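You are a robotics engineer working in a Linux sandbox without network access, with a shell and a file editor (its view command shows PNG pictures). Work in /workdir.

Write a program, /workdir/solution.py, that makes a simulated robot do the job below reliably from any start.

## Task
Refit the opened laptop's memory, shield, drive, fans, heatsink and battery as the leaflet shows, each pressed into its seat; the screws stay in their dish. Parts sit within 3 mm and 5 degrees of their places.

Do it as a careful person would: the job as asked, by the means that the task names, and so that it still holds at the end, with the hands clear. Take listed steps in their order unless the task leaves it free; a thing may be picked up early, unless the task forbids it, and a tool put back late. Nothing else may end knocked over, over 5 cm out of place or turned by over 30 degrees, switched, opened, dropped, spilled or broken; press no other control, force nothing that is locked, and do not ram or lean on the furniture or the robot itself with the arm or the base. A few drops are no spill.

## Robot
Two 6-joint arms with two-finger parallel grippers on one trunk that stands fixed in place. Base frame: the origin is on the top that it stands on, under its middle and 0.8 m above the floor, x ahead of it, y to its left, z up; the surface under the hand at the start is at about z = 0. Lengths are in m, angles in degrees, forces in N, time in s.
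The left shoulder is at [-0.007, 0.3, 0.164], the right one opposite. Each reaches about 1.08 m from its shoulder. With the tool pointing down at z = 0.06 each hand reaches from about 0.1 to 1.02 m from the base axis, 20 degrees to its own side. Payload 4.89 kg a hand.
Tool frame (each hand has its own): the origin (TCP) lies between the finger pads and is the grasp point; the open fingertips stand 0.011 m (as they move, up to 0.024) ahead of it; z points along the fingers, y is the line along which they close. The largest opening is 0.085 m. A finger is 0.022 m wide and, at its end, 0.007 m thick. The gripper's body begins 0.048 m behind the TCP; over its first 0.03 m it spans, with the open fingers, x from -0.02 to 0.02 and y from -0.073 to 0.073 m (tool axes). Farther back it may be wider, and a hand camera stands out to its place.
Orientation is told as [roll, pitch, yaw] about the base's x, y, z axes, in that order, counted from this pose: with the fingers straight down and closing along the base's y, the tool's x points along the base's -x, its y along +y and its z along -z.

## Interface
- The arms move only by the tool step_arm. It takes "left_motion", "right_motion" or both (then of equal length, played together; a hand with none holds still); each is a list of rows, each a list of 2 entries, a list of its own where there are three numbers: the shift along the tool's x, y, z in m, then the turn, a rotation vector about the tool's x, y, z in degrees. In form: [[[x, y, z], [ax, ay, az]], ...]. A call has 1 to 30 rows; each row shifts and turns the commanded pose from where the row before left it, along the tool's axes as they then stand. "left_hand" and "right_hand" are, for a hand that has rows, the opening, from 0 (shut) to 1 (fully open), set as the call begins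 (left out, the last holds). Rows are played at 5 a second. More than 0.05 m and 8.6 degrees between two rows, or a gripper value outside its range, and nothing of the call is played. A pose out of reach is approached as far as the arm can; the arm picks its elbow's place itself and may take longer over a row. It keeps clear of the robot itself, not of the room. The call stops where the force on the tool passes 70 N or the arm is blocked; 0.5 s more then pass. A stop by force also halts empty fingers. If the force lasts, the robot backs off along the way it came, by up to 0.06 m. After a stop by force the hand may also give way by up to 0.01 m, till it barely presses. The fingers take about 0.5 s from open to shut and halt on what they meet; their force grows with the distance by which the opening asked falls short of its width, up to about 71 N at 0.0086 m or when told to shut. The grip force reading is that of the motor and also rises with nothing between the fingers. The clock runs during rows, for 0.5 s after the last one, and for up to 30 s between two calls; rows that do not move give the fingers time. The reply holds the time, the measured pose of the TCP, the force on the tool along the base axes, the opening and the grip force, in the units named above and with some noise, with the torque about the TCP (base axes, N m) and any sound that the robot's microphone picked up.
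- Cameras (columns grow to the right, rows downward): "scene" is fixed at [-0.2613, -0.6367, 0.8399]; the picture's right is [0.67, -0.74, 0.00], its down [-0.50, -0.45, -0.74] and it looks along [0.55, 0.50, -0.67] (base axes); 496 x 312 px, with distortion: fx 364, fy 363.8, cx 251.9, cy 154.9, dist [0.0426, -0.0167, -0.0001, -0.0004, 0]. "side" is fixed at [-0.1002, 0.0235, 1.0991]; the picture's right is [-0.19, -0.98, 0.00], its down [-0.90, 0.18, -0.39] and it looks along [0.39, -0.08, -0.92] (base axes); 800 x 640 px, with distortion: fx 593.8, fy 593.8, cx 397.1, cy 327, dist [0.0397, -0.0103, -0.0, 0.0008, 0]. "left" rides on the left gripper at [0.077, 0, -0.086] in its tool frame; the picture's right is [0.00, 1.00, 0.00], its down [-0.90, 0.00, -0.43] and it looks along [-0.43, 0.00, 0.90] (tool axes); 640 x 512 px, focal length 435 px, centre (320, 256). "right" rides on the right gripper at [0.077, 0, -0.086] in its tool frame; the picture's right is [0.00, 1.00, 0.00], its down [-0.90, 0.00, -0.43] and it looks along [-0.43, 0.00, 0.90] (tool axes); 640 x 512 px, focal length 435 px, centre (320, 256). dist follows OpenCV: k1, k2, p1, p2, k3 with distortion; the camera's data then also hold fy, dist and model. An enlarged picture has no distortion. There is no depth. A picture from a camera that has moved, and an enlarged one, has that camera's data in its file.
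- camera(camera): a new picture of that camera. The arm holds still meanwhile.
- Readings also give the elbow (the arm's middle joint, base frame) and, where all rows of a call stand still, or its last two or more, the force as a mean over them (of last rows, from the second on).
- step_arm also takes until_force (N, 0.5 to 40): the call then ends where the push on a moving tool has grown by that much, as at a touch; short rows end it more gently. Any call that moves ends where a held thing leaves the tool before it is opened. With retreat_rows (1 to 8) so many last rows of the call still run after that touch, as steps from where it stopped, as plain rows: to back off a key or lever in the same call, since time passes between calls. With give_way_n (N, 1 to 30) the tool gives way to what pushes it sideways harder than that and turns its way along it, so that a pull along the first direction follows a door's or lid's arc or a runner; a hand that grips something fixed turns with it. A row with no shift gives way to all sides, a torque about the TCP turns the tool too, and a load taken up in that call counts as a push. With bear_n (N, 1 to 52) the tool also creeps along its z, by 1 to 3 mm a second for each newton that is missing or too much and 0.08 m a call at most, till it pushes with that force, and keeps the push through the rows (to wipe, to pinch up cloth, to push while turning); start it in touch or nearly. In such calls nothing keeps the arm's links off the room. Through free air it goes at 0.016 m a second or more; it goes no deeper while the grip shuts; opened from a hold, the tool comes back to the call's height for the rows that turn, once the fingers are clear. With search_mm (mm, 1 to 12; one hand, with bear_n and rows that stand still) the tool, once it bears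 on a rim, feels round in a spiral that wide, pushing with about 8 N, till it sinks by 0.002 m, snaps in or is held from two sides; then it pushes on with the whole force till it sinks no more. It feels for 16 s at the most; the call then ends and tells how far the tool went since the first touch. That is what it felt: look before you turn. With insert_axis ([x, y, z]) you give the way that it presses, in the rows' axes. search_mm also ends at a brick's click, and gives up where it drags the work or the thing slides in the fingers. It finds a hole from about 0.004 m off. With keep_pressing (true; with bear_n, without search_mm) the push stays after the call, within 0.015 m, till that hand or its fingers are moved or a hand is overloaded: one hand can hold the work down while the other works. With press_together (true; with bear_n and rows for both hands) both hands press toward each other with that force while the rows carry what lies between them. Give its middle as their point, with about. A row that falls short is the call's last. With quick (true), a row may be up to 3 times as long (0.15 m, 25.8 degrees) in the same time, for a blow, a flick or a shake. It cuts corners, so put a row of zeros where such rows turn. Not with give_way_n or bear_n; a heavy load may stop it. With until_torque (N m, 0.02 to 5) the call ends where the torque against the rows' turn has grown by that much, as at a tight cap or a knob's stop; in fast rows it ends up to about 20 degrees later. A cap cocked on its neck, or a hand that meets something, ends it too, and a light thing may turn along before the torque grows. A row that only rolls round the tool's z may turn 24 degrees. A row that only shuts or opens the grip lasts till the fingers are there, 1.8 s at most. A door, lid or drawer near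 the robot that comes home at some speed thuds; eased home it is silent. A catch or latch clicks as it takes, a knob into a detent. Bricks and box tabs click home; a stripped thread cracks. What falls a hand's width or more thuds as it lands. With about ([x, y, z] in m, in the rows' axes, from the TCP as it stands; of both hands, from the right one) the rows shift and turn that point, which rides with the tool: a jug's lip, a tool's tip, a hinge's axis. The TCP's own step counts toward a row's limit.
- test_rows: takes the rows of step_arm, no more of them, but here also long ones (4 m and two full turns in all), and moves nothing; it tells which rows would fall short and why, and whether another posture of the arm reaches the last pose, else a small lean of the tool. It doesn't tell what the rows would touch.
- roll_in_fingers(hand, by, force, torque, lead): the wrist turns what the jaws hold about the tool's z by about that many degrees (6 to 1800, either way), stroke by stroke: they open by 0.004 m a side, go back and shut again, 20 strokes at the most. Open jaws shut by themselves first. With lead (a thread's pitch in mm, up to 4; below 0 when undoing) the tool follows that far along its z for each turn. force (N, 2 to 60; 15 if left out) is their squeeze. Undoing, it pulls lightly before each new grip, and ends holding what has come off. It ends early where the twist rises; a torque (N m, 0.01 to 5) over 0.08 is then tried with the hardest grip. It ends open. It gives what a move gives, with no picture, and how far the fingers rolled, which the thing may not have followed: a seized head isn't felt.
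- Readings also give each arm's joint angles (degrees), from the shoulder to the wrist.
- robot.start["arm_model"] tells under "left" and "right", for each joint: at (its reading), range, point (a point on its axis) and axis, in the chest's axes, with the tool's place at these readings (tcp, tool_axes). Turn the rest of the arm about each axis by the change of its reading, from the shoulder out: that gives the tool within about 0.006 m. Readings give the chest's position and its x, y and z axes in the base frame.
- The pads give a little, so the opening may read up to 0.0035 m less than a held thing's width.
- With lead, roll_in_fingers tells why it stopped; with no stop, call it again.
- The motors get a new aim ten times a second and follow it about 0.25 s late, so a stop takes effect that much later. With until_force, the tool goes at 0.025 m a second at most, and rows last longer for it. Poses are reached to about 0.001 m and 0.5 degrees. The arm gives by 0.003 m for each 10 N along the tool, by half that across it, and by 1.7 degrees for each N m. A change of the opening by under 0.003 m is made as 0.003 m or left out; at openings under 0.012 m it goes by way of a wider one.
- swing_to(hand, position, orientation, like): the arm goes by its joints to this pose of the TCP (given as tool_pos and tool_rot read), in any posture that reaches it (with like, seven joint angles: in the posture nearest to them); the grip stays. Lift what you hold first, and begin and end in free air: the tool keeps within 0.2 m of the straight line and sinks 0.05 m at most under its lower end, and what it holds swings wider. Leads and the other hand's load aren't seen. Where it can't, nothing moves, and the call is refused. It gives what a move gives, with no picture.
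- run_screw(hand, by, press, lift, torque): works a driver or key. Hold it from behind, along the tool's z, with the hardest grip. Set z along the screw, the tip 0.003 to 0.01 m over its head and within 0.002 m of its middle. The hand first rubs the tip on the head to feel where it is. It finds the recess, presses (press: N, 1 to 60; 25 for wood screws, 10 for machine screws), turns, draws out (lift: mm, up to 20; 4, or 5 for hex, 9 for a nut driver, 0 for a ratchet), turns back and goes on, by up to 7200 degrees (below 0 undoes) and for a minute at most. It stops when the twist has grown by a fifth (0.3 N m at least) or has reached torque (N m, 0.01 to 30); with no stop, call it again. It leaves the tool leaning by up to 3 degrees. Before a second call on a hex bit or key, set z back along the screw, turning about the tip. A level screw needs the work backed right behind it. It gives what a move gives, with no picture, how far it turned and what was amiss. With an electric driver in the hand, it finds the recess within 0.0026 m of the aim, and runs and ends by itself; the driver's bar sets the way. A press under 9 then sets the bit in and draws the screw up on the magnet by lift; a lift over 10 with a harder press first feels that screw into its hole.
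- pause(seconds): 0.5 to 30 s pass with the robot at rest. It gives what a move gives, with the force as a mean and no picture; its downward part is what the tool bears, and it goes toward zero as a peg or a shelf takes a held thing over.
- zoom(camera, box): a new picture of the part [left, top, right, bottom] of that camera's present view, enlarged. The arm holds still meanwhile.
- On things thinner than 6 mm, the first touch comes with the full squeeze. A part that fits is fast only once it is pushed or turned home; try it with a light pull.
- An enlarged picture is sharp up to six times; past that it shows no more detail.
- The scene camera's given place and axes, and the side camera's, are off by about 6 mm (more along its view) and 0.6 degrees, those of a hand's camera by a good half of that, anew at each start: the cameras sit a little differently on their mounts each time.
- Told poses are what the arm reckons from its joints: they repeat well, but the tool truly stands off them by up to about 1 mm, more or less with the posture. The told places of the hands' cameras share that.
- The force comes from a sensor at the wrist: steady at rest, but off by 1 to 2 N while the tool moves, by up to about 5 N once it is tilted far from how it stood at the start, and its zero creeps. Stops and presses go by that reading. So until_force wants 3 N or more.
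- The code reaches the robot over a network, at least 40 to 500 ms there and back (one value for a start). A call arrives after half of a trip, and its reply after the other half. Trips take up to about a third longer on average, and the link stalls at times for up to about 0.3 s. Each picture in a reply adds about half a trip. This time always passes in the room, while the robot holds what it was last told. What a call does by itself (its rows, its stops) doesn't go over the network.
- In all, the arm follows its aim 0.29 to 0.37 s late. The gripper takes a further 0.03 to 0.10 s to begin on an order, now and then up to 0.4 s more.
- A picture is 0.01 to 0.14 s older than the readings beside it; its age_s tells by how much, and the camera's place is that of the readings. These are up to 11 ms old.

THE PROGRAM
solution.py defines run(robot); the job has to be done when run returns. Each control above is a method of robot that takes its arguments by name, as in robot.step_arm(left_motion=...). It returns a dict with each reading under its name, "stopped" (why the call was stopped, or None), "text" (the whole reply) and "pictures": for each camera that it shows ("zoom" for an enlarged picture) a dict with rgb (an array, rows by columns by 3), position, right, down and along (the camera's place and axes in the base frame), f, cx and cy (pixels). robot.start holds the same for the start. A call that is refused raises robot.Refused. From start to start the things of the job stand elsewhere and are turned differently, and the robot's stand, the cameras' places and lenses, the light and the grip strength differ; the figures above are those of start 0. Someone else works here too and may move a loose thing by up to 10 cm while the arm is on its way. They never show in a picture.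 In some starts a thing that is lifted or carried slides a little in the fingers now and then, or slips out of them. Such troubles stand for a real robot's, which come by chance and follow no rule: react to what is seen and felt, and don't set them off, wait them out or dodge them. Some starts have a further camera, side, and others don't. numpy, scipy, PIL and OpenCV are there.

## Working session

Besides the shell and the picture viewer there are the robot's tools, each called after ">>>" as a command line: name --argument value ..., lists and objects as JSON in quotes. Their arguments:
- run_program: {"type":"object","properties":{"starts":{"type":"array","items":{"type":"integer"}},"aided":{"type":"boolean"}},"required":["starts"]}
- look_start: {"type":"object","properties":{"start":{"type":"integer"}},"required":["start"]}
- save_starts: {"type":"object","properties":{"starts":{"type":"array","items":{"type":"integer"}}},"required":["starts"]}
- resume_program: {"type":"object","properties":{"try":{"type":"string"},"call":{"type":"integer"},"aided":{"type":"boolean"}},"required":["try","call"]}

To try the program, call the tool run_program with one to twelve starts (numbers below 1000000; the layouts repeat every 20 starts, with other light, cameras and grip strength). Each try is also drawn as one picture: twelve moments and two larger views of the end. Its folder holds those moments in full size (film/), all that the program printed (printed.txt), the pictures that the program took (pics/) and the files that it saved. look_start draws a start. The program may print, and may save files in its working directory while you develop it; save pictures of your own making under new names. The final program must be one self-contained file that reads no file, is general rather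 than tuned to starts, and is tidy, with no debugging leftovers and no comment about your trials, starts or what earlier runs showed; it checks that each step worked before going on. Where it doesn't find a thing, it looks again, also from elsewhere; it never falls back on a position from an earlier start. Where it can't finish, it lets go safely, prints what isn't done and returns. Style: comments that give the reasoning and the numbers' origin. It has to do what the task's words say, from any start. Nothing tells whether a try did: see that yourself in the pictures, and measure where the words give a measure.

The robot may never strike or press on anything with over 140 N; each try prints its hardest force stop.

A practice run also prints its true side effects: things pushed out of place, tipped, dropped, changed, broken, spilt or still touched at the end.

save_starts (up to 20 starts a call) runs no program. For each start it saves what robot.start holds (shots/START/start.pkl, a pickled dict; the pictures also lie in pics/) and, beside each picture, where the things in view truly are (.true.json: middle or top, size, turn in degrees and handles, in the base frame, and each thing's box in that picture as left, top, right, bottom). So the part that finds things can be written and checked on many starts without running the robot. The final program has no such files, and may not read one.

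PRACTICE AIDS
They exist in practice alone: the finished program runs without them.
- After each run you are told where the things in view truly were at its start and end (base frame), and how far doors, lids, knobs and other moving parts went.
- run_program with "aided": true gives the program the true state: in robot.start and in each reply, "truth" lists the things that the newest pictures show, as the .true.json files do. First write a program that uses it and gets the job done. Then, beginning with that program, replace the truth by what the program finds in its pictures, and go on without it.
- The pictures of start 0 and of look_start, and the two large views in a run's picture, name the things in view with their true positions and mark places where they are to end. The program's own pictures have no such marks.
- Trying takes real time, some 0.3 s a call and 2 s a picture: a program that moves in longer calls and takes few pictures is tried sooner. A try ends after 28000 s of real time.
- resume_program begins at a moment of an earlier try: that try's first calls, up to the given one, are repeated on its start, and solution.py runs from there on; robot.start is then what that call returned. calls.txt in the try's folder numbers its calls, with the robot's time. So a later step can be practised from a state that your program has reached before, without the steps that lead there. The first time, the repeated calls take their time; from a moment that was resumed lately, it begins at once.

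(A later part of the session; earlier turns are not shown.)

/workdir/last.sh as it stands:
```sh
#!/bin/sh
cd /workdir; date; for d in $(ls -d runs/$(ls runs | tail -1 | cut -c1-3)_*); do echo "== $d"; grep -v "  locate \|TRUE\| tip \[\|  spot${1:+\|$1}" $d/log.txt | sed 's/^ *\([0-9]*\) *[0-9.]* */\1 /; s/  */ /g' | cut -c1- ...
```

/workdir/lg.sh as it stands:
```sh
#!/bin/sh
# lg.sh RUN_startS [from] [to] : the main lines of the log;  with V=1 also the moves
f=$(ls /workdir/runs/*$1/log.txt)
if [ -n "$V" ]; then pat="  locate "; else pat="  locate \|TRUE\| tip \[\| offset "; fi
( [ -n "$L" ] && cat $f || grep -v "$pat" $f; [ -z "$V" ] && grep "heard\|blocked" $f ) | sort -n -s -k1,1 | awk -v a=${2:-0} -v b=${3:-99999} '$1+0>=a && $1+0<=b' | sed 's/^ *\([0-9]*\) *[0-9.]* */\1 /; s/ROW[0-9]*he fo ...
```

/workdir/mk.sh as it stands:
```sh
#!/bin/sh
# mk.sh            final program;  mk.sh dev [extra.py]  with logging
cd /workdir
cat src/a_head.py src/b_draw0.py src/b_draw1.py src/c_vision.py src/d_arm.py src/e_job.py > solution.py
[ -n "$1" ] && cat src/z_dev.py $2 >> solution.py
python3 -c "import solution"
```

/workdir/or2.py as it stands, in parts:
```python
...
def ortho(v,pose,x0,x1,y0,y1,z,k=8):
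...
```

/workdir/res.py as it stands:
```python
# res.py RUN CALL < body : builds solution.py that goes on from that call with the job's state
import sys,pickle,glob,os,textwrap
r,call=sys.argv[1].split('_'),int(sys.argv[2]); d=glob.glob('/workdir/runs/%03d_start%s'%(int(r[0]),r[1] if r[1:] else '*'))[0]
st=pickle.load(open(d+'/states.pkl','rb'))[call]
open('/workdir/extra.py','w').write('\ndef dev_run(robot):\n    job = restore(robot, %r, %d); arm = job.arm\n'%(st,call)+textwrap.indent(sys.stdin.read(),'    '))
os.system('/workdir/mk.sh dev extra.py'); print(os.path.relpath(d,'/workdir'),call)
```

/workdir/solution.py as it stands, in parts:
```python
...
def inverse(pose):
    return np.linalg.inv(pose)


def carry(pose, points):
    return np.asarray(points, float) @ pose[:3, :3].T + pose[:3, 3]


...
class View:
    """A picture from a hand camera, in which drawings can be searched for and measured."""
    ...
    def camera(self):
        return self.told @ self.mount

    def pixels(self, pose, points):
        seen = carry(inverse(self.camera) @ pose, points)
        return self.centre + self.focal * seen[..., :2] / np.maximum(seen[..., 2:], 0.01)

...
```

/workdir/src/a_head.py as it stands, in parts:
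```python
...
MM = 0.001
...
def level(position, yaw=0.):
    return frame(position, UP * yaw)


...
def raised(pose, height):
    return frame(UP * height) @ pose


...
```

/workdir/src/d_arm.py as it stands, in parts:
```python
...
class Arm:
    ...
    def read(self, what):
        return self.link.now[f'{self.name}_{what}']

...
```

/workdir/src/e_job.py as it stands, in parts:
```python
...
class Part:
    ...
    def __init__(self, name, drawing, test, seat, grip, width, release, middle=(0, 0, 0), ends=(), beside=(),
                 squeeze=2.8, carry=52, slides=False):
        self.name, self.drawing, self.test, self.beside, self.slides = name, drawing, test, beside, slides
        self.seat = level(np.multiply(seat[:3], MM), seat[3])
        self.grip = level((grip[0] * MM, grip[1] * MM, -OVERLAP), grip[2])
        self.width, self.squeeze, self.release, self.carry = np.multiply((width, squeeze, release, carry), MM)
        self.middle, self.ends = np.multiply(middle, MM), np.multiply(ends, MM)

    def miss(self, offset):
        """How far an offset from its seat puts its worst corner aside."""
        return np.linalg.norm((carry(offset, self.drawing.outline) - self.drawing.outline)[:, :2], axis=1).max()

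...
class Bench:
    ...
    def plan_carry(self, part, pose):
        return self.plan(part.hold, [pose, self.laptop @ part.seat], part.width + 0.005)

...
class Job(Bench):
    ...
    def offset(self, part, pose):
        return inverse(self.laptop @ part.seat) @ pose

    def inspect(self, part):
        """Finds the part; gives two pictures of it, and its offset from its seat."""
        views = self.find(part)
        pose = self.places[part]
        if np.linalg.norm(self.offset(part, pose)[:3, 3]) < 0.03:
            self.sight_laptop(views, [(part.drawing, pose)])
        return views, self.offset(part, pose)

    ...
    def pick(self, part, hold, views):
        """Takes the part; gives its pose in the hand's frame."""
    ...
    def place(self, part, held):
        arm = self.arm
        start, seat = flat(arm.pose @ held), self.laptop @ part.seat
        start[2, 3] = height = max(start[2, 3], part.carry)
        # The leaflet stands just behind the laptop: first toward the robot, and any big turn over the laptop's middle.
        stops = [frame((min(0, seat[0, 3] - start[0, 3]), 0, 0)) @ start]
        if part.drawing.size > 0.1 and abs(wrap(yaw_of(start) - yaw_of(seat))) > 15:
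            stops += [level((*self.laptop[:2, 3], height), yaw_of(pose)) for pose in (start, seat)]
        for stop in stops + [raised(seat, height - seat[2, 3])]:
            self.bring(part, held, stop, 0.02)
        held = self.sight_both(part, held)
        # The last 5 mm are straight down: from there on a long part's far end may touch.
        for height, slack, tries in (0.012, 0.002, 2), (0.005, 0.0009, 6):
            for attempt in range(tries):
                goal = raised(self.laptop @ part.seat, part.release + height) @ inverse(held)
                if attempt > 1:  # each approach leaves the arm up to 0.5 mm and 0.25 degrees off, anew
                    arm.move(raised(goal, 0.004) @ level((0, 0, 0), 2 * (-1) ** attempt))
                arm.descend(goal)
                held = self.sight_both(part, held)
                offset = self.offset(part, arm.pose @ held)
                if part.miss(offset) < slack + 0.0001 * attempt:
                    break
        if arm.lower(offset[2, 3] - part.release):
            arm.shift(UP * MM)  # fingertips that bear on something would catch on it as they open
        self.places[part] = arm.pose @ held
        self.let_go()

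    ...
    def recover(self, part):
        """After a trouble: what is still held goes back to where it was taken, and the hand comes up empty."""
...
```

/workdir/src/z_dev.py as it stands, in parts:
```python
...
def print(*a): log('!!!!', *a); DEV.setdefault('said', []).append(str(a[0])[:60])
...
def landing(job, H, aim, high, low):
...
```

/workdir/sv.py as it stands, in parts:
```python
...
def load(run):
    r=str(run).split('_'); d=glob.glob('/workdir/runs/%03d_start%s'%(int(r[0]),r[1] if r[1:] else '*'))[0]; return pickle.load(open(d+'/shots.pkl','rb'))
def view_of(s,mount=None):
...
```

```bash
cd /workdir && ./last.sh " offset \|dither"
```

```text
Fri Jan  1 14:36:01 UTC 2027
== runs/072_start12
285 INSPECT brown fan left (0.07 -0.27 -0.09 | -0.18 0.24 0.02)
289 INSPECT brown fan left (-0.16 0.02 -0.35 | -0.42 -1.03 -0.12)
289 >> pick brown fan
305 REMOVED brown fan ['snap', 'snap', 'snap', 'snap', 'snap', 'pop']
316 INSPECT heatsink left (76.67 492.30 4.38 | -0.89 0.26 0.82)
316 >> pick heatsink
339 RELEASE (0, -1, 0) 6 2.1 (0.57 -0.65 4.49 | -0.20 0.16 -0.01)
346 INSPECT heatsink left (0.77 -1.47 3.67 | -0.70 -0.97 -0.22)
352 TAP (18, 165, 0.3) 16.23 []
359 TAP (18, -161, 0.3) 18.21 []
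365 TAP (45, 165, 0.3) 15.21 []
370 INSPECT heatsink left (-1.47 -0.96 3.27 | -0.42 1.06 0.79)
370 >> pick heatsink
409 RELEASE (0, -0.5, 0) 6 2.1 (0.23 -1.44 4.14 | -0.27 -0.25 0.08)
416 INSPECT heatsink left (0.01 -0.91 1.33 | 0.47 0.10 -0.16)
422 TAP (18, 165, 0.3) 16.73 []
432 TAP (18, -161, 0.3) 15.51 []
440 TAP (45, 165, 0.3) 16.93 []
445 INSPECT heatsink left (0.02 -0.79 1.39 | 0.36 0.18 -0.19)
445 >> pick heatsink
462 RELEASE (0, 0, 0) 6 2.1 (-0.40 -0.25 3.67 | 0.60 0.37 0.16)
469 INSPECT heatsink left (0.15 -0.59 2.03 | 0.70 -0.25 -0.18)
475 TAP (18, 165, 0.3) 17.41 []
482 TAP (18, -161, 0.3) 15.61 []
489 TAP (45, 165, 0.3) 17.19 []
494 INSPECT heatsink left (-0.08 -0.80 1.52 | 0.45 -0.04 -0.30)
494 >> pick heatsink
560 RELEASE (0, 0.6, 0) 6 2.1 (-0.02 0.50 5.84 | 0.11 -0.05 0.13)
567 INSPECT heatsink left (0.26 -0.11 3.08 | -0.48 -0.73 -0.04)
573 TAP (18, 165, 0.3) 15.13 []
583 TAP (18, -161, 0.3) 20.73 []
590 TAP (45, 165, 0.3) 14.51 []
595 INSPECT heatsink left (0.36 0.25 3.21 | -0.66 0.12 -0.05)
595 >> pick heatsink
640 RELEASE (0, 1.2, 0) 6 2.1 (0.29 1.48 6.14 | -0.21 0.25 -0.11)
647 INSPECT heatsink left (0.93 0.92 3.22 | -0.62 0.27 -0.14)
653 TAP (18, 165, 0.3) 15.29 []
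659 TAP (18, -161, 0.3) 20.93 []
666 TAP (45, 165, 0.3) 14.73 []
```

```bash
cd /workdir && ./mk.sh && cat > ortho.py <<'EOF'
# ortho.py RUN x0 x1 y0 y1 z [shots...] : laptop-frame top views (x to the right, y up) with the heatsink's seat drawn in
import sys, pickle, glob, numpy as np, cv2
import solution as S
r = sys.argv[1].split('_'); d = glob.glob('/workdir/runs/%03d_start%s' % (int(r[0]), r[1]))[0]
x0, x1, y0, y1, z = map(float, sys.argv[2:7])
shots = pickle.load(open(d + '/shots.pkl', 'rb')); states = pickle.load(open(d + '/states.pkl', 'rb'))
def view(n):
    s = shots[n]; return S.View(dict(s['cam'], rgb=cv2.imdecode(s['jpg'], 1)), s['mount'], s['hand'], s['width'])
def lap(n): return pickle.loads(states[min([k for k in states if k >= n] or [max(states)])])['laptop']
ns = [int(a) for a in sys.argv[7:]]
if not ns:
    for n in shots:
        if lap(n) is None: continue
        v = view(n); p = v.pixels(lap(n), np.array([[(x0 + x1) / 2, (y0 + y1) / 2, z]]) / 1000)[0]
        if 20 < p[0] < 620 and 20 < p[1] < 490 and v.clear[int(p[1]), int(p[0])]:
            print(n, np.round(S.carry(S.inverse(lap(n)), v.camera[:3, 3]) * 1000), end='; ')
    sys.exit()
k = 440 / max(x1 - x0, y1 - y0); out = []
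for n in ns:
    v = view(n); xs, ys = np.arange(x0, x1, 1 / k), np.arange(y1, y0, -1 / k)
    g = np.stack(np.broadcast_arrays(xs[None], ys[:, None], z), -1) / 1000
    im = cv2.remap(np.float32(cv2.imdecode(shots[n]['jpg'], 1)), np.float32(v.pixels(lap(n), g)), None, cv2.INTER_CUBIC)
    im = np.uint8(255 * np.clip(im / np.percentile(im, 99), 0, 1) ** 0.6)[..., ::-1].copy()
    for part in S.PARTS:
        for p in S.carry(part.seat, part.drawing.points) * 1000:
            cv2.circle(im, (int((p[0] - x0) * k), int((y1 - p[1]) * k)), 1, (0, 0, 255) if part.name == 'heatsink' else (0, 255, 0), -1)
    cv2.putText(im, str(n), (4, 14), 0, 0.5, (0, 255, 255)); out.append(im)
cv2.imwrite('v/a.png', np.hstack(out))
EOF
python3 ortho.py 72_12 -20 45 130 190 12
```

```text
283 [-44. 134. 203.]; 285 [-93.  86. 185.]; 287 [-43. 136. 203.]; 289 [-93.  85. 187.]; 292 [-102.  118.  136.]; 301 [-98. 118. 154.]; 310 [-106.  152.  402.]; 344 [-80.  20. 303.]; 346 [-151.  -52.  277.]; 368 [-79.  19. 301.]; 370 [-149.  -53.  278.]; 414 [-80.  18. 302.]; 416 [-151.  -53.  277.]; 443 [-80.  20. 299.]; 445 [-151.  -53.  275.]; 467 [-79.  21. 301.]; 469 [-153.  -51.  277.]; 492 [-79.  19. 299.]; 494 [-152.  -52.  275.]; 565 [-79.  22. 303.]; 567 [-152.  -52.  280.]; 593 [-78.  21. 301.]; 595 [-152.  -51.  276.]; 645 [-79.  22. 303.]; 647 [-152.  -51.  280.]; 
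```

```bash
cd /workdir && python3 ortho.py 72_12 -20 45 130 190 12 292 310 467 && cp v/a.png v/b.png && ls runs/ | tail -45 | tr '\n' ' '; python3 ortho.py 64_2 -20 45 130 190 12
```

```text
034_start4 035_start0 035_start12 035_start2 036_start12 037_start12 038_start12 039_start12 040_start12 041_start12 042_start12 043_start12 044_start12 045_start12 046_start12 047_start12 048_start12 049_start12 050_start2 051_start2 052_start12 053_start12 054_start12 055_start12 056_start12 057_start0 057_start2 057_start6 058_start12 059_start12 060_start12 061_start12 062_start12 063_start12 064_start0 064_start2 064_start6 065_start6 066_start6 067_start6 068_start6 069_start6 070_start6 071_start6 072_start12 17 [-22. -12. 264.]; 19 [-58. 203. 397.]; 62 [-29.  -0. 260.]; 64 [-24.  -8. 260.]; 68 [-146.   -3.  183.]; 84 [-145.   -2.  181.]; 125 [-30.   6. 255.]; 127 [-28.  -8. 256.]; 153 [-30.   5. 256.]; 155 [-30.  -7. 256.]; 186 [-30.   5. 256.]; 188 [-28.  -8. 256.]; 222 [-30.   5. 256.]; 224 [-28.  -8. 255.]; 230 [-130.  306.  189.]; 237 [-130.  303.  186.]; 244 [-130.  304.  186.]; 251 [-130.  304.  187.]; 258 [-131.  304.  185.]; 265 [-130.  304.  185.]; 272 [-130.  305.  186.]; 279 [-130.  303.  185.]; 286 [-130.  304.  186.]; 293 [-129.  303.  186.]; 300 [-129.  304.  184.]; 307 [-129.  304.  186.]; 356 [-147.   -2.  185.]; 370 [-147.   -2.  185.]; 397 [-54. 187. 236.]; 399 [ 16. 155. 234.]; 401 [-58. 229. 197.]; 403 [ 11. 198. 194.]; 406 [-97. 240. 141.]; 414 [-96. 242. 154.]; 417 [-83. 121. 159.]; 441 [-45. 131. 197.]; 443 [-89.  87. 185.]; 453 [-41. 132. 198.]; 455 [-89.  87. 183.]; 563 [-83.  24. 295.]; 565 [-117. -100.  270.]; 668 [-81.  20. 295.]; 670 [-149.  -51.  272.]; 765 [-81.  19. 293.]; 767 [-149.  -51.  270.]; 801 [-58. -96. 395.]; 
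```

View /workdir/v/b.png

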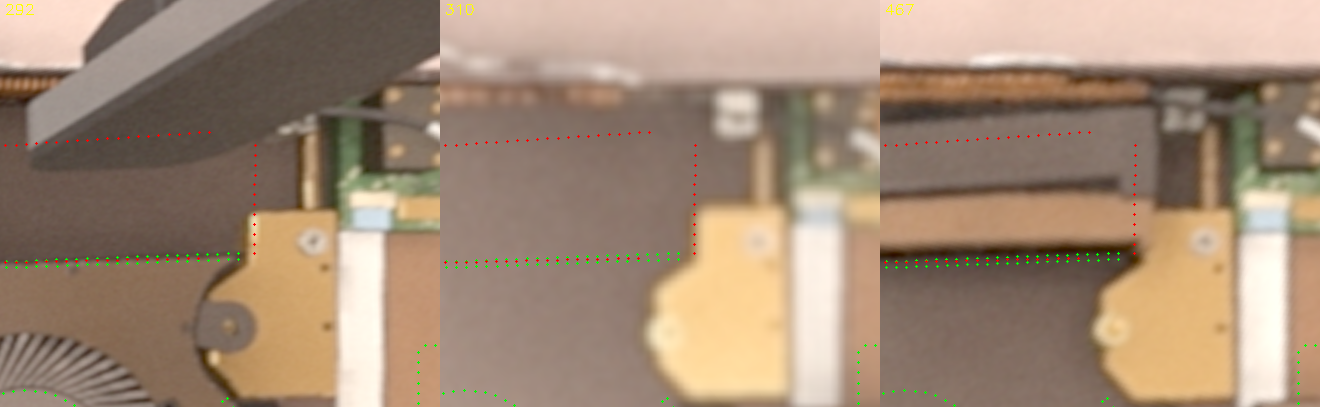

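```bash
cd /workdir && python3 res.py 64_6 485 <<'EOF'
H = BY['heatsink']
for aim in ((-1.5, -0.5, 0), (-2.5, -0.5, 0), (-1, -0.5, 0.3), (-2, -0.4, 0.2), (-1.5, -0.3, 0.1), (-3.5, -0.4, 0)):
    try: landing(job, H, aim, 6, 2.1)
    except Trouble as t: print(t); job.recover(H)
EOF
```

```text
runs/064_start6 485
```

>>> resume_program --try "runs/064_start6" --call 485

```text
start 6: the program ran to its end; ended at 1668 s after 342 calls; force stops 0; side effects: none; picture: runs/073_start6/film.png
truly, at the start (base frame, m): memory module middle [0.235, 0.12, 0.016], turned -90.0 degrees; memory shield middle [0.17, 0.12, 0.013], turned -90.0 degrees; teal ssd middle [0.203, 0.025, 0.016], turned 0.0 degrees; brown cooling fan middle [0.191, 0.317, 0.018], turned -90.0 degrees; black cooling fan middle [0.195, 0.227, 0.018], turned -90.0 degrees; heatsink middle [0.342, 0.181, 0.016], turned -90.0 degrees; laptop battery middle [0.548, -0.434, 0.003], turned 95.0 degrees; red antenna lead middle [0.362, -0.503, 0.045], turned to 150.0 degrees (shut 0.0, open 150.0); keyboard ribbon cable middle [0.338, -0.314, 0.009], turned to -0.0 degrees (shut 0.0, open 50.0); sensor ribbon cable middle [0.327, -0.35, 0.01], turned to -0.0 degrees (shut 0.0, open 50.0); usb board ribbon cable middle [0.331, -0.38, 0.009], turned to -0.0 degrees (shut 0.0, open 50.0); backlight ribbon cable middle [0.326, -0.339, 0.01], turned to -0.0 degrees (shut 0.0, open 50.0); keyboard connector latch middle [0.314, -0.314, 0.012], turned to -0.0 degrees (shut 0.0, open 90.0); touchpad ribbon cable middle [0.338, -0.276, 0.009], turned to -0.0 degrees (shut 0.0, open 50.0); bit magnetiser middle [0.435, -0.021, 0.01], turned -90.0 degrees; laptop lid middle [0.299, -0.3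, 0.003], turned to -0.0 degrees (shut 0.0, open 135.0)
truly, at the end (base frame, m): memory shield middle [0.225, -0.277, 0.012], turned -89.0 degrees; teal ssd middle [0.19, -0.312, 0.012], turned -89.0 degrees; brown cooling fan middle [0.271, -0.19, 0.012], turned -91.0 degrees; black cooling fan middle [0.276, -0.415, 0.011], turned -89.0 degrees; heatsink middle [0.262, -0.308, 0.014], turned -89.0 degrees; laptop battery middle [0.548, -0.434, 0.003], turned 95.0 degrees; right fan wheel middle [0.284, -0.422, 0.011], turned to 0.3 degrees (shut 0.0, open 360.0); usb board connector latch middle [0.316, -0.387, 0.012], turned to -0.0 degrees (shut 0.0, open 90.0); blue precision screwdriver middle [0.152, -0.287, 0.011], turned 1.0 degrees; sensor connector latch middle [0.316, -0.357, 0.012], turned to -0.0 degrees (shut 0.0, open 90.0); backlight connector latch middle [0.316, -0.346, 0.012], turned to -0.0 degrees (shut 0.0, open 90.0); opened laptop middle [0.299, -0.307, 0.012], turned -89.0 degrees; usb board ribbon cable middle [0.332, -0.387, 0.009], turned to -0.0 degrees (shut 0.0, open 50.0); sensor ribbon cable middle [0.328, -0.357, 0.01], turned to -0.0 degrees (shut 0.0, open 50.0); backlight ribbon cable middle [0.327, -0.346, 0.01], turned to -0.0 degrees (shut 0.0, open 50.0); keyboard connector latch middle [0.315, -0.321, 0.012], turned to -0.0 degrees (shut 0.0, open 90.0)
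truly, parts that move: red antenna lead turns from 0 (shut) to 150 (open) degrees: 150 at the start, 150 to 150 on the way, 150 at the end; keyboard ribbon cable turns from 0 (shut) to 50 (open) degrees: -0 at the start, -0 to -0 on the way, 0 at the end; sensor ribbon cable turns from 0 (shut) to 50 (open) degrees: -0 at the start, -0 to -0 on the way, -0 at the end; usb board ribbon cable turns from 0 (shut) to 50 (open) degrees: -0 at the start, -0 to -0 on the way, -0 at the end; backlight ribbon cable turns from 0 (shut) to 50 (open) degrees: -0 at the start, -0 to -0 on the way, -0 at the end; keyboard connector latch turns from 0 (shut) to 90 (open) degrees: -0 at the start, -0 to -0 on the way, -0 at the end; touchpad ribbon cable turns from 0 (shut) to 50 (open) degrees: -0 at the start, -0 to -0 on the way, 0 at the end; laptop lid turns from 0 (shut) to 135 (open) degrees: -0 at the start, -0 to -0 on the way, -0 at the end
real 831 s; 3 troubles; ssssspspspspspspspspsppsspsp 5 seated
```

```bash
cd /workdir && ./last.sh " offset \|dither\|>> pick"
```

```text
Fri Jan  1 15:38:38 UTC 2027
== runs/073_start6
489 INSPECT heatsink left (0.09 -0.46 2.39 | 0.69 0.22 -0.20)
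540 RELEASE (-1.5, -0.5, 0) 6 2.1 (-2.69 1.39 5.69 | -0.29 -0.04 0.02)
547 INSPECT heatsink left (-2.23 1.10 3.83 | -0.55 0.43 -0.05)
552 TAP (18, 165, 0.3) 16.81 []
566 TAP (18, -161, 0.3) 20.92 []
579 INSPECT heatsink left (-2.18 1.08 3.86 | -0.53 0.28 -0.07)
588 !!!! step_arm was refused: row 14 steps farther than a row can; nothing moved
599 INSPECT heatsink left (-2.02 0.23 3.66 | -0.26 -0.37 -0.04)
641 RELEASE (-1, -0.5, 0.3) 6 2.1 (-0.32 0.20 5.88 | -0.14 -0.20 0.13)
648 INSPECT heatsink left (0.06 -0.19 4.27 | -0.15 0.74 0.14)
654 TAP (18, 165, 0.3) 16.11 []
670 TAP (18, -161, 0.3) 20.30 []
683 INSPECT heatsink left (0.05 -0.22 4.25 | -0.18 0.84 0.15)
693 !!!! step_arm was refused: row 14 steps farther than a row can; nothing moved
704 INSPECT heatsink left (-0.15 -0.27 2.56 | 0.49 0.63 0.06)
767 RELEASE (-1.5, -0.3, 0.1) 6 2.1 (-1.20 0.21 5.04 | -0.07 0.01 -0.04)
774 INSPECT heatsink left (-0.44 0.14 2.06 | 0.54 0.29 -0.32)
780 TAP (18, 165, 0.3) 16.79 []
795 TAP (18, -161, 0.3) 16.13 []
808 INSPECT heatsink left (-0.25 -0.03 2.26 | 0.62 0.51 -0.24)
819 !!!! step_arm was refused: row 14 steps farther than a row can; nothing moved
```

```bash
cd /workdir && V=1 ./lg.sh 073_start6 485 600 | cut -c1-175 | head -60
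```

```text
489 INSPECT heatsink left (0.09 -0.46 2.39 | 0.69 0.22 -0.20)
489 >> pick heatsink
496 left dn tip [ 217.82 -386.24 14. ] [0.2, 0.1, 91.0] F [0.4, 1.4, 3.5] w 0.0253 0.3 
497 left {'left_hand': 0.118} tip [ 217.92 -386.59 14.04] [0.2, 0.2, 90.9] F [-0.2, 0.7, 3.9] w 0.0161 37.4 
503 offset heatsink (1.18 0.09 30.75 | 0.12 -0.71 0.10) held (86.06 -44.32 -21.40 | -0.10 -1.25 -90.45)
505 left dn tip [ 216.57 -386.9 19.24] [0.8, 0.7, 91.0] F [0.2, 0.8, 0.5] w 0.0161 37.1 
506 offset heatsink (-1.76 -0.21 6.34 | 0.07 -0.22 0.08) held (86.00 -44.16 -21.51 | -0.30 -1.38 -90.44)
511 left {} tip [ 216.37 -387.75 19.95] [0.8, 1.3, 90.6] F [-1.8, -4.8, 0.9] w 0.0161 37.0 ['heard: pop']
515 left {} tip [ 216.68 -386.4 19.14] [1.0, 0.7, 91.0] F [0.4, 3.7, -0.5] w 0.0161 37.0 ['heard: snap']
516 left {} tip [ 217.18 -387.26 19.54] [1.0, 0.6, 91.1] F [0.1, 4.9, -0.2] w 0.0161 36.7 ['heard: pop']
517 left {} tip [ 216.28 -387.84 19.64] [1.0, 0.8, 90.5] F [-0.5, 0.9, 1.3] w 0.0161 36.7 ['heard: snap']
520 dither 0.36 0.38 0.95 0.27 0.23
521 offset heatsink (-3.65 1.29 5.56 | -0.45 0.01 0.21) held (86.16 -44.01 -21.57 | -0.53 -1.26 -90.55)
525 left {} tip [ 217.55 -388.72 18.95] [1.3, 0.5, 90.6] F [0.9, 4.0, 0.6] w 0.0161 37.3 ['heard: pop']
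526 left {} tip [ 217.65 -388.72 18.95] [1.3, 0.5, 90.7] F [0.0, 3.9, 0.2] w 0.0161 37.5 ['heard: snap']
533 left {} tip [ 218.34 -388.22 19.34] [1.1, 0.5, 90.9] F [0.3, 0.3, 0.5] w 0.0161 37.4 ['heard: pop']
534 left {} tip [ 218.74 -388.38 18.64] [1.1, 0.4, 91.0] F [-0.6, 3.3, 0.0] w 0.0161 36.9 ['heard: snap']
535 left {} tip [ 217.6 -389.86 19.84] [1.2, 0.6, 90.9] F [0.2, 0.4, 0.0] w 0.0161 37.3 ['heard: pop']
536 left {} tip [ 218.48 -389.66 19.34] [1.0, 0.6, 91.0] F [-0.8, 0.4, 2.5] w 0.0161 36.8 ['heard: snap']
538 dither 1.98 0.29 0.91 0.81 0.23
539 offset heatsink (-2.44 1.36 5.89 | -0.29 -0.04 0.12) held (86.53 -44.31 -21.67 | -0.68 -1.36 -90.39)
540 left dn tip [ 217.6 -388.54 19.35] [1.2, 0.8, 90.7] F [-0.7, -2.4, 0.9] w 0.0161 37.2 ['touch']
540 RELEASE (-1.5, -0.5, 0) 6 2.1 (-2.69 1.39 5.69 | -0.29 -0.04 0.02)
541 left {'left_hand': 0.225} tip [ 218.8 -387.14 19.22] [1.2, 0.8, 90.7] F [0.1, 0.6, 0.8] w 0.0191 0.1 
547 INSPECT heatsink left (-2.23 1.10 3.83 | -0.55 0.43 -0.05)
550 left dn tip [ 279.06 -137.24 21.43] [-0.1, 0.1, 0.1] F [0.4, 0.1, 0.3] w 0.0 49.1 
551 left dn tip [ 279.06 -136.94 16.83] [-0.1, 0.1, 0.1] F [0.0, 0.5, 1.0] w 0.0 49.4 ['touch']
552 TAP (18, 165, 0.3) 16.81 []
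564 right dn tip [ 269.62 -462.98 26.37] [0.1, 8.1, 0.3] F [0.2, -0.1, 0.3] w 0.0 50.3 
565 right dn tip [ 269.62 -462.78 22.47] [0.1, 8.1, 0.3] F [0.1, 0.1, 0.8] w 0.0 50.6 ['touch']
566 TAP (18, -161, 0.3) 20.92 []
579 INSPECT heatsink left (-2.18 1.08 3.86 | -0.53 0.28 -0.07)
579 >> pick heatsink
584 left dn tip [ 218.02 -388. 14.27] [0.2, 0.0, 90.7] F [0.6, 0.8, 0.8] w 0.0248 0.1 
585 left {'left_hand': 0.118} tip [ 218.02 -388. 13.93] [0.2, 0.0, 90.7] F [0.3, 0.9, 1.3] w 0.0156 33.8 
588 !!!! step_arm was refused: row 14 steps farther than a row can; nothing moved
592 left dn tip [ 218.1 -387.9 13.93] [0.0, 0.0, 90.8] F [1.1, -0.2, 0.1] w 0.0156 34.2 ['touch']
593 left {'left_hand': 0.219} tip [ 218.22 -388.04 14.81] [0.2, 0.1, 90.7] F [0.2, 0.2, 1.0] w 0.0189 0.0 
599 INSPECT heatsink left (-2.02 0.23 3.66 | -0.26 -0.37 -0.04)
599 >> pick heatsink
```

```bash
cd /workdir && python3 - <<'EOF'
import re
p='src/e_job.py'; s=open(p).read()
s=s.replace("""                 squeeze=2.8, carry=52, slides=False):""","""                 squeeze=2.8, carry=52, slides=False, aim=(0, 0)):""")
s=s.replace("""        self.grip = level((grip[0] * MM""","""        self.aim = level((aim[0] * MM, aim[1] * MM, 0))
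        self.grip = level((grip[0] * MM""")
s=s.replace("""goal = raised(self.laptop @ part.seat, part.release + height) @ inverse(held)""","""goal = raised(self.laptop @ part.seat @ part.aim, part.release + height) @ inverse(held)""")
s=s.replace("""                offset = self.offset(part, arm.pose @ held)
                if part.miss(offset) < slack""","""                offset = inverse(part.aim) @ self.offset(part, arm.pose @ held)
                if part.miss(offset) < slack""")
open(p,'w').write(s)
EOF
python3 res.py 64_6 485 <<'EOF'
H = BY['heatsink']
views, off = job.inspect(H)
for aim in ((-2, -0.6), (-1.2, -0.6), (-3, -0.6), (-2, -0.6), (-1.5, -0.6), (-2.5, -0.6), (-2, -0.6)):
    try:
        H.aim = level((aim[0] * MM, aim[1] * MM, 0)); log('AIM', aim)
        _, hold = job.plan_carry(H, job.places[H]); job.place(H, job.pick(H, hold, views))
        log('RELEASED', ps(job.offset(H, job.places[H])), ''.join(x[0] for x in job.link.sounds))
        job.inspect(H); tap(job, H, (40, 165, 0.3)); views, off = job.inspect(H)
    except Trouble as t: print(t); job.recover(H); views, off = job.inspect(H)
EOF
```

```text
runs/064_start6 485
```

>>> resume_program --try "runs/064_start6" --call 485

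```text
start 6: the program ran to its end; ended at 1534 s after 293 calls; force stops 0; side effects: none; picture: runs/074_start6/film.png
truly, at the start (base frame, m): memory module middle [0.235, 0.12, 0.016], turned -90.0 degrees; memory shield middle [0.17, 0.12, 0.013], turned -90.0 degrees; teal ssd middle [0.203, 0.025, 0.016], turned 0.0 degrees; brown cooling fan middle [0.191, 0.317, 0.018], turned -90.0 degrees; black cooling fan middle [0.195, 0.227, 0.018], turned -90.0 degrees; heatsink middle [0.342, 0.181, 0.016], turned -90.0 degrees; laptop battery middle [0.548, -0.434, 0.003], turned 95.0 degrees; red antenna lead middle [0.362, -0.503, 0.045], turned to 150.0 degrees (shut 0.0, open 150.0); keyboard ribbon cable middle [0.338, -0.314, 0.009], turned to -0.0 degrees (shut 0.0, open 50.0); sensor ribbon cable middle [0.327, -0.35, 0.01], turned to -0.0 degrees (shut 0.0, open 50.0); usb board ribbon cable middle [0.331, -0.38, 0.009], turned to -0.0 degrees (shut 0.0, open 50.0); backlight ribbon cable middle [0.326, -0.339, 0.01], turned to -0.0 degrees (shut 0.0, open 50.0); keyboard connector latch middle [0.314, -0.314, 0.012], turned to -0.0 degrees (shut 0.0, open 90.0); touchpad ribbon cable middle [0.338, -0.276, 0.009], turned to -0.0 degrees (shut 0.0, open 50.0); bit magnetiser middle [0.435, -0.021, 0.01], turned -90.0 degrees; laptop lid middle [0.299, -0.3, 0.003], turned to -0.0 degrees (shut 0.0, open 135.0)
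truly, at the end (base frame, m): memory shield middle [0.224, -0.269, 0.012], turned -90.0 degrees; teal ssd middle [0.189, -0.304, 0.012], turned -90.0 degrees; brown cooling fan middle [0.271, -0.182, 0.011], turned -90.0 degrees; black cooling fan middle [0.274, -0.408, 0.011], turned -90.0 degrees; heatsink middle [0.262, -0.301, 0.013], turned -90.0 degrees; laptop battery middle [0.548, -0.434, 0.003], turned 95.0 degrees; opened laptop middle [0.298, -0.3, 0.012], turned -90.0 degrees; keyboard connector latch middle [0.315, -0.314, 0.012], turned to -0.0 degrees (shut 0.0, open 90.0); blue precision screwdriver middle [0.152, -0.287, 0.011], turned 1.0 degrees; backlight connector latch middle [0.315, -0.339, 0.012], turned to -0.0 degrees (shut 0.0, open 90.0); sensor connector latch middle [0.315, -0.35, 0.012], turned to -0.0 degrees (shut 0.0, open 90.0); laptop lid middle [0.299, -0.3, 0.003], turned to -0.0 degrees (shut 0.0, open 135.0); touchpad connector latch middle [0.314, -0.276, 0.012], turned to -0.0 degrees (shut 0.0, open 90.0); backlight ribbon cable middle [0.326, -0.339, 0.01], turned to -0.0 degrees (shut 0.0, open 50.0); usb board connector latch middle [0.314, -0.379, 0.012], turned to -0.0 degrees (shut 0.0, open 90.0); sensor ribbon cable middle [0.327, -0.35, 0.01], turned to -0.0 degrees (shut 0.0, open 50.0)
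truly, parts that move: red antenna lead turns from 0 (shut) to 150 (open) degrees: 150 at the start, 150 to 150 on the way, 150 at the end; keyboard ribbon cable turns from 0 (shut) to 50 (open) degrees: -0 at the start, -0 to -0 on the way, -0 at the end; sensor ribbon cable turns from 0 (shut) to 50 (open) degrees: -0 at the start, -0 to -0 on the way, -0 at the end; usb board ribbon cable turns from 0 (shut) to 50 (open) degrees: -0 at the start, -0 to -0 on the way, 0 at the end; backlight ribbon cable turns from 0 (shut) to 50 (open) degrees: -0 at the start, -0 to -0 on the way, -0 at the end; keyboard connector latch turns from 0 (shut) to 90 (open) degrees: -0 at the start, -0 to -0 on the way, -0 at the end; touchpad ribbon cable turns from 0 (shut) to 50 (open) degrees: -0 at the start, -0 to -0 on the way, 0 at the end; laptop lid turns from 0 (shut) to 135 (open) degrees: -0 at the start, -0 to -0 on the way, -0 at the end
real 597 s; 0 troubles; ssssspspspspspsps 5 seated
```

```bash
cd /workdir && ./last.sh "dither\|>> p" | sed 's/ held .*//'
```

```text
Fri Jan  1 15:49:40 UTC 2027
== runs/074_start6
489 INSPECT heatsink left (0.04 -0.46 2.42 | 0.70 0.25 -0.20)
489 AIM (-2, -0.6)
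501 offset heatsink (0.00 -0.29 37.19 | -0.32 0.26 0.16)
507 offset heatsink (-2.92 -0.66 14.22 | 0.05 0.28 0.31)
511 offset heatsink (-2.28 -0.64 6.81 | -0.09 0.10 -0.10)
515 RELEASED (-1.81 -0.68 5.31 | -0.19 -0.10 -0.10) ssssspspspsps
520 INSPECT heatsink left (-1.37 -0.94 4.53 | 0.25 -0.66 -0.25)
525 TAP (40, 165, 0.3) 21.53 []
530 INSPECT heatsink left (-1.47 -0.84 4.43 | 0.18 -0.77 -0.23)
530 AIM (-1.2, -0.6)
544 offset heatsink (0.53 -0.62 39.37 | 0.07 0.19 0.02)
547 offset heatsink (-1.63 -0.91 14.30 | -0.07 0.11 0.04)
550 offset heatsink (-1.72 -0.21 7.16 | 0.16 0.02 0.04)
554 RELEASED (-1.39 -0.54 5.08 | 0.06 -0.08 0.04) ssssspspspsps
559 INSPECT heatsink left (0.11 -0.48 2.56 | 0.72 0.30 -0.29)
564 TAP (40, 165, 0.3) 18.31 []
569 INSPECT heatsink left (-0.10 -0.58 2.43 | 0.70 0.20 -0.29)
569 AIM (-3, -0.6)
584 offset heatsink (-0.42 -0.00 38.09 | 0.24 0.05 0.32)
588 offset heatsink (-2.58 -0.89 14.34 | -0.10 0.39 -0.24)
592 offset heatsink (-2.48 -0.56 6.48 | 0.21 0.09 -0.22)
594 offset heatsink (-2.49 -0.47 6.83 | 0.21 -0.14 -0.19)
598 offset heatsink (-3.33 -0.50 7.52 | 0.07 -0.52 0.18)
601 RELEASED (-3.17 -0.27 3.90 | 0.17 -0.82 0.29) ssssspspspsps
606 INSPECT heatsink left (-2.56 -0.73 4.30 | 0.21 -0.75 0.06)
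611 TAP (40, 165, 0.3) 21.41 []
616 INSPECT heatsink left (-2.50 -0.62 4.31 | 0.11 -0.61 0.01)
616 AIM (-2, -0.6)
629 offset heatsink (0.06 0.44 37.78 | 0.26 0.21 0.13)
633 offset heatsink (-1.86 0.12 14.52 | 0.46 0.16 0.12)
637 offset heatsink (-1.83 -0.30 7.37 | -0.13 0.21 0.10)
640 RELEASED (-1.83 0.14 3.22 | -0.03 0.21 0.10) ssssspspspsps
645 INSPECT heatsink left (0.31 -0.49 2.42 | 0.69 0.23 -0.63)
651 TAP (40, 165, 0.3) 18.61 []
656 INSPECT heatsink left (0.39 -0.47 2.52 | 0.70 0.23 -0.64)
656 AIM (-1.5, -0.6)
669 offset heatsink (1.12 -0.13 37.58 | -0.05 -0.11 -0.01)
676 offset heatsink (-1.05 -0.27 15.38 | 0.07 -0.19 -0.04)
678 offset heatsink (-1.09 -0.46 7.16 | 0.13 -0.19 -0.05)
681 RELEASED (-0.79 -0.38 3.56 | 0.33 -0.19 -0.05) ssssspspspspspsp
686 INSPECT heatsink left (0.16 -0.40 2.23 | 0.54 0.50 -0.37)
693 TAP (40, 165, 0.3) 18.27 []
698 INSPECT heatsink left (-0.09 -0.52 2.41 | 0.67 0.30 -0.30)
698 AIM (-2.5, -0.6)
712 offset heatsink (0.04 -0.17 38.07 | -0.01 -0.23 0.23)
715 offset heatsink (-2.06 -0.89 13.88 | -0.08 -0.13 -0.30)
719 offset heatsink (-2.05 -0.53 6.93 | 0.32 0.31 -0.15)
722 offset heatsink (-2.38 -0.61 6.87 | -0.08 0.02 -0.12)
726 RELEASED (-1.56 -1.19 4.21 | -0.28 0.22 -0.12) ssssspspspspspsps
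731 INSPECT heatsink left (-1.38 -0.91 4.61 | 0.12 -0.44 -0.10)
736 TAP (40, 165, 0.3) 21.41 []
741 INSPECT heatsink left (-1.43 -0.99 4.46 | 0.18 -0.75 -0.15)
741 AIM (-2, -0.6)
753 offset heatsink (-0.78 -0.12 39.03 | 0.17 -0.00 0.11)
757 offset heatsink (-2.19 -0.30 14.21 | 0.17 0.12 0.10)
759 offset heatsink (-2.20 -0.50 7.84 | 0.20 0.19 0.11)
763 RELEASED (-2.50 -0.73 6.29 | 0.10 0.18 0.11) ssssspspspspspsps
768 INSPECT heatsink left (0.02 -0.61 2.52 | 0.72 0.19 -0.23)
773 TAP (40, 165, 0.3) 18.61 []
778 INSPECT heatsink left (-0.10 -0.56 2.50 | 0.67 0.39 -0.28)
```

```bash
cd /workdir; grep -h "PROBE drag\|RUB" runs/0[3-7]*/log.txt | sed 's/^ *\([0-9]*\) *[0-9.]* */\1 /; s/  */ /g' | cut -c1-330 | head -24; grep -H "INSPECT heatsink" runs/053*/log.txt runs/064_start[02]/log.txt | sed 's/  */ /g' | cut -c6-120 | tail -22
```

```text
236 PROBE drag (-20, 161, 14) 0.1,-0.1 z16.53 F-2.6,1.9,6 | 0.2,-0.1 z16.53 F0.2,1.2,6 | -0.1,0.2 z16.33 F-0.6,1.7,8 | -0.1,0.2 z16.43 F0.3,1.5,5 | -0.1,0.2 z16.43 F-2.3,2.0,6 | 1.2,0.3 z16.73 F-1.9,0.9,4 | 1.9,0.1 z16.43 F-3.1,1.6,6 | 1.9,0.1 z16.43 F0.2,0.8,5 | 1.6,0.2 z16.43 F-0.4,0.9,5 | 0.8,0.4 z16.63 F-0.6,0.8,2
256 PROBE drag (-20, -160, 14) 0.1,-0.1 z15.83 F-1.2,1.1,5 | 0.0,-0.0 z15.83 F1.0,1.1,7 | -1.1,-0.4 z16.13 F0.4,1.2,7 | -1.0,-0.4 z16.13 F-2.0,1.3,5 | -0.2,-0.6 z15.63 F-3.5,1.3,5 | 0.6,-0.5 z15.63 F-2.5,1.7,7 | 1.9,-0.2 z14.53 F-1.6,1.5,6 | 1.4,-0.2 z14.43 F-0.9,0.9,6 | 1.2,-0.3 z14.63 F-0.8,1.1,6 | 0.1,-0.3 z15.53 F-1.1,0.7,1
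275 PROBE drag (-20, 161, 14) 0.1,-0.1 z16.73 F-2.2,0.9,6 | 0.1,-0.1 z16.83 F-2.3,1.0,6 | 0.1,-0.6 z16.73 F-1.6,3.4,6 | 0.1,-0.7 z16.73 F-2.2,1.4,6 | 0.2,-0.6 z16.73 F-2.7,-1.6,6 | 0.5,0.4 z16.63 F-0.9,-3.0,5 | 0.6,0.6 z16.63 F-0.5,-4.2,5 | 0.6,0.6 z16.63 F-3.0,-2.6,6 | 0.6,0.5 z16.63 F-2.7,0.6,6 | 0.7,0.2 z16.73 F-0.7,0.2,0
295 PROBE drag (-20, -160, 14) 0.0,-0.1 z15.13 F-1.7,0.6,5 | 0.0,-1.0 z14.33 F-1.4,2.7,6 | 0.3,-1.5 z14.43 F-1.2,2.7,6 | 0.3,-1.4 z14.43 F-1.6,0.7,6 | 0.4,-1.4 z14.43 F-2.0,-2.5,5 | -0.1,-0.6 z14.33 F-1.8,-2.7,5 | 0.3,0.4 z14.33 F-2.7,-1.9,7 | 0.3,0.4 z14.43 F-1.9,0.6,6 | 0.3,0.0 z14.33 F-1.6,2.6,6 | 0.2,0.0 z15.63 F-1.7,0.0,2
389 PROBE drag (-20, 161, 14) 0.0,-0.0 z16.83 F-2.3,0.5,6 | -0.4,-0.0 z16.83 F2.1,-0.3,5 | -0.7,0.5 z16.93 F2.1,-0.4,5 | -2.0,0.3 z16.83 F2.3,-1.1,5 | -2.4,0.4 z16.83 F2.4,-1.0,6 | -3.6,0.3 z16.83 F-0.3,-1.6,1
404 PROBE drag (-20, 161, 14) 0.0,0.0 z16.63 F-3.4,0.6,7 | 0.1,0.6 z16.73 F-1.3,-4.9,6 | 0.0,1.0 z16.73 F-1.6,-6.1,6 | 0.1,2.3 z16.63 F-2.1,-7.4,6 | -0.3,2.8 z16.63 F-2.2,0.6,3
419 PROBE drag (-20, -160, 14) -0.0,-0.0 z15.33 F-1.8,0.8,5 | 0.0,0.0 z15.63 F-0.7,0.1,2
406 PROBE drag (-20, 161, 14) 0.3,-0.1 z16.63 F-2.0,-0.5,7 | 0.4,-0.1 z16.63 F-1.3,-3.5,8 | 0.0,0.4 z16.73 F-2.2,-5.8,9 | -0.7,0.1 z16.73 F-0.1,-0.7,1
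341 RUB (18, 165, 0.3) t17.83 | 0.2,-0.7 z14.13 F-1,1,21 |01 0.2,-0.6 z14.13 F-2,-2,21 |01 0.2,-0.5 z14.13 F-2,-1,20 |01 0.2,-0.4 z14.23 F0,-7,19p |01 0.4,0.1 z14.23 F-0,-9,19s |0-1 0.5,0.2 z14.23 F-2,-7,20 |0-1 0.5,0.1 z14.23 F-2,-3,20 | 0.1,-0.1 z14.33 F-2,1,12 | -1.3,0.2 z15.43 F1,0,3
507 RUB (18, 161, 0.3) t18.23 | 0.3,-0.8 z16.53 F-1,3,19 |01 0.4,-0.7 z16.53 F-2,-1,17 |01 0.4,-0.6 z16.53 F-2,-4,18 |01 0.6,-0.5 z16.33 F-1,-7,18 |01 0.4,0.2 z16.53 F-2,-9,17 |01 0.3,0.6 z16.54 F-1,-10,17 |01 0.3,1.3 z16.34 F-2,-10,19 |-10 0.3,1.2 z16.34 F1,-10,16 |-10 0.1,1.3 z16.34 F4,-9,18 |-10 -0.2,1.7 z16.54 F6,-8,18 |10 -
053_start12/log.txt:360 656.9 INSPECT heatsink left (0.06 -0.30 2.28 | 0.81 -0.55 -0.19)
053_start12/log.txt:390 714.4 INSPECT heatsink left (-0.14 -0.46 2.27 | 0.71 -0.01 -0.00)
053_start12/log.txt:409 750.3 INSPECT heatsink left (0.04 0.59 1.14 | 0.33 0.29 -0.04)
053_start12/log.txt:425 782.6 INSPECT heatsink left (0.20 0.19 -0.11 | 0.29 0.13 -0.09)
064_start0/log.txt:708 1341.5 INSPECT heatsink left (84.72 480.09 4.66 | -0.78 0.17 -0.36)
064_start0/log.txt:728 1384.5 INSPECT heatsink left (13.37 479.84 4.38 | -0.70 -0.20 -0.71)
064_start0/log.txt:764 1452.8 INSPECT heatsink left (-0.20 -0.55 2.27 | 0.64 -0.16 -0.01)
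064_start0/log.txt:871 1696.3 INSPECT heatsink left (0.06 -0.65 2.58 | 0.77 -0.29 -0.65)
064_start0/log.txt:903 1752.8 INSPECT heatsink left (0.23 0.03 5.00 | -0.02 -0.20 -0.18)
064_start0/log.txt:966 1901.7 INSPECT heatsink left (-0.10 -0.06 0.79 | 0.53 -0.09 -0.25)
064_start0/log.txt:1100 2199.8 INSPECT heatsink left (0.18 -0.09 -0.27 | 0.15 0.03 -0.33)
064_start2/log.txt:520 943.3 INSPECT heatsink left (78.00 491.70 3.12 | -0.99 0.16 -0.87)
064_start2/log.txt:565 1014.5 INSPECT heatsink left (-0.24 0.12 2.99 | 0.67 -0.41 -0.01)
064_start2/log.txt:670 1220.8 INSPECT heatsink right (-0.28 -0.36 1.16 | 0.85 -0.18 0.16)
064_start2/log.txt:767 1421.6 INSPECT heatsink right (-0.03 -0.47 0.23 | 0.57 -0.07 0.02)
```

```bash
cd /workdir && python3 res.py 64_6 485 <<'EOF'
H = BY['heatsink']
job.inspect(H)
rub(job, H, (44, 163, 0.3), [(-1, 0)] * 6, 6)
job.inspect(H); tap(job, H, (44, 163, 0.3))
rub(job, H, (44, 163, 0.3), [(0, 1)] * 4 + [(-1, 0)] * 3, 6)
job.inspect(H); tap(job, H, (44, 163, 0.3))
rub(job, H, (44, 163, 0.3), [(0, -1)] * 4 + [(1, 0)] * 3, 6)
job.inspect(H); tap(job, H, (44, 163, 0.3))
EOF
```

```text
runs/064_start6 485
```

>>> resume_program --try "runs/064_start6" --call 485

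```text
start 6: the program ran to its end; ended at 1161 s after 88 calls; force stops 0; side effects: none; picture: runs/075_start6/film.png
truly, at the start (base frame, m): memory module middle [0.235, 0.12, 0.016], turned -90.0 degrees; memory shield middle [0.17, 0.12, 0.013], turned -90.0 degrees; teal ssd middle [0.203, 0.025, 0.016], turned 0.0 degrees; brown cooling fan middle [0.191, 0.317, 0.018], turned -90.0 degrees; black cooling fan middle [0.195, 0.227, 0.018], turned -90.0 degrees; heatsink middle [0.342, 0.181, 0.016], turned -90.0 degrees; laptop battery middle [0.548, -0.434, 0.003], turned 95.0 degrees; red antenna lead middle [0.362, -0.503, 0.045], turned to 150.0 degrees (shut 0.0, open 150.0); keyboard ribbon cable middle [0.338, -0.314, 0.009], turned to -0.0 degrees (shut 0.0, open 50.0); sensor ribbon cable middle [0.327, -0.35, 0.01], turned to -0.0 degrees (shut 0.0, open 50.0); usb board ribbon cable middle [0.331, -0.38, 0.009], turned to -0.0 degrees (shut 0.0, open 50.0); backlight ribbon cable middle [0.326, -0.339, 0.01], turned to -0.0 degrees (shut 0.0, open 50.0); keyboard connector latch middle [0.314, -0.314, 0.012], turned to -0.0 degrees (shut 0.0, open 90.0); touchpad ribbon cable middle [0.338, -0.276, 0.009], turned to -0.0 degrees (shut 0.0, open 50.0); bit magnetiser middle [0.435, -0.021, 0.01], turned -90.0 degrees; laptop lid middle [0.299, -0.3, 0.003], turned to -0.0 degrees (shut 0.0, open 135.0)
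truly, at the end (base frame, m): memory shield middle [0.224, -0.269, 0.012], turned -90.0 degrees; teal ssd middle [0.189, -0.303, 0.012], turned -90.0 degrees; brown cooling fan middle [0.271, -0.182, 0.011], turned -90.0 degrees; black cooling fan middle [0.274, -0.408, 0.011], turned -90.0 degrees; heatsink middle [0.261, -0.301, 0.013], turned -90.0 degrees; laptop battery middle [0.548, -0.434, 0.003], turned 95.0 degrees; left fan wheel middle [0.283, -0.179, 0.011], turned to -0.1 degrees (shut 0.0, open 360.0); white antenna lead middle [0.271, -0.103, 0.005], turned to 0.0 degrees (shut 0.0, open 150.0); audio board connector latch middle [0.313, -0.218, 0.012], turned to -0.0 degrees (shut 0.0, open 90.0); audio board ribbon cable middle [0.324, -0.217, 0.01], turned to -0.0 degrees (shut 0.0, open 50.0); red screwdriver middle [0.33, -0.062, 0.007], turned 98.0 degrees; touchpad connector latch middle [0.314, -0.276, 0.012], turned to -0.0 degrees (shut 0.0, open 90.0); touchpad ribbon cable middle [0.337, -0.276, 0.009], turned to 0.0 degrees (shut 0.0, open 50.0); opened laptop middle [0.298, -0.3, 0.012], turned -90.0 degrees; laptop lid middle [0.299, -0.3, 0.003], turned to -0.0 degrees (shut 0.0, open 135.0); bit magnetiser middle [0.435, -0.021, 0.01], turned -90.0 degrees
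truly, parts that move: red antenna lead turns from 0 (shut) to 150 (open) degrees: 150 at the start, 150 to 150 on the way, 150 at the end; keyboard ribbon cable turns from 0 (shut) to 50 (open) degrees: -0 at the start, -0 to -0 on the way, -0 at the end; sensor ribbon cable turns from 0 (shut) to 50 (open) degrees: -0 at the start, -0 to -0 on the way, -0 at the end; usb board ribbon cable turns from 0 (shut) to 50 (open) degrees: -0 at the start, -0 to -0 on the way, -0 at the end; backlight ribbon cable turns from 0 (shut) to 50 (open) degrees: -0 at the start, -0 to -0 on the way, -0 at the end; keyboard connector latch turns from 0 (shut) to 90 (open) degrees: -0 at the start, -0 to -0 on the way, -0 at the end; touchpad ribbon cable turns from 0 (shut) to 50 (open) degrees: -0 at the start, -0 to -0 on the way, 0 at the end; laptop lid turns from 0 (shut) to 135 (open) degrees: -0 at the start, -0 to -0 on the way, -0 at the end
real 218 s; 0 troubles; ssssspspsps 5 seated
```

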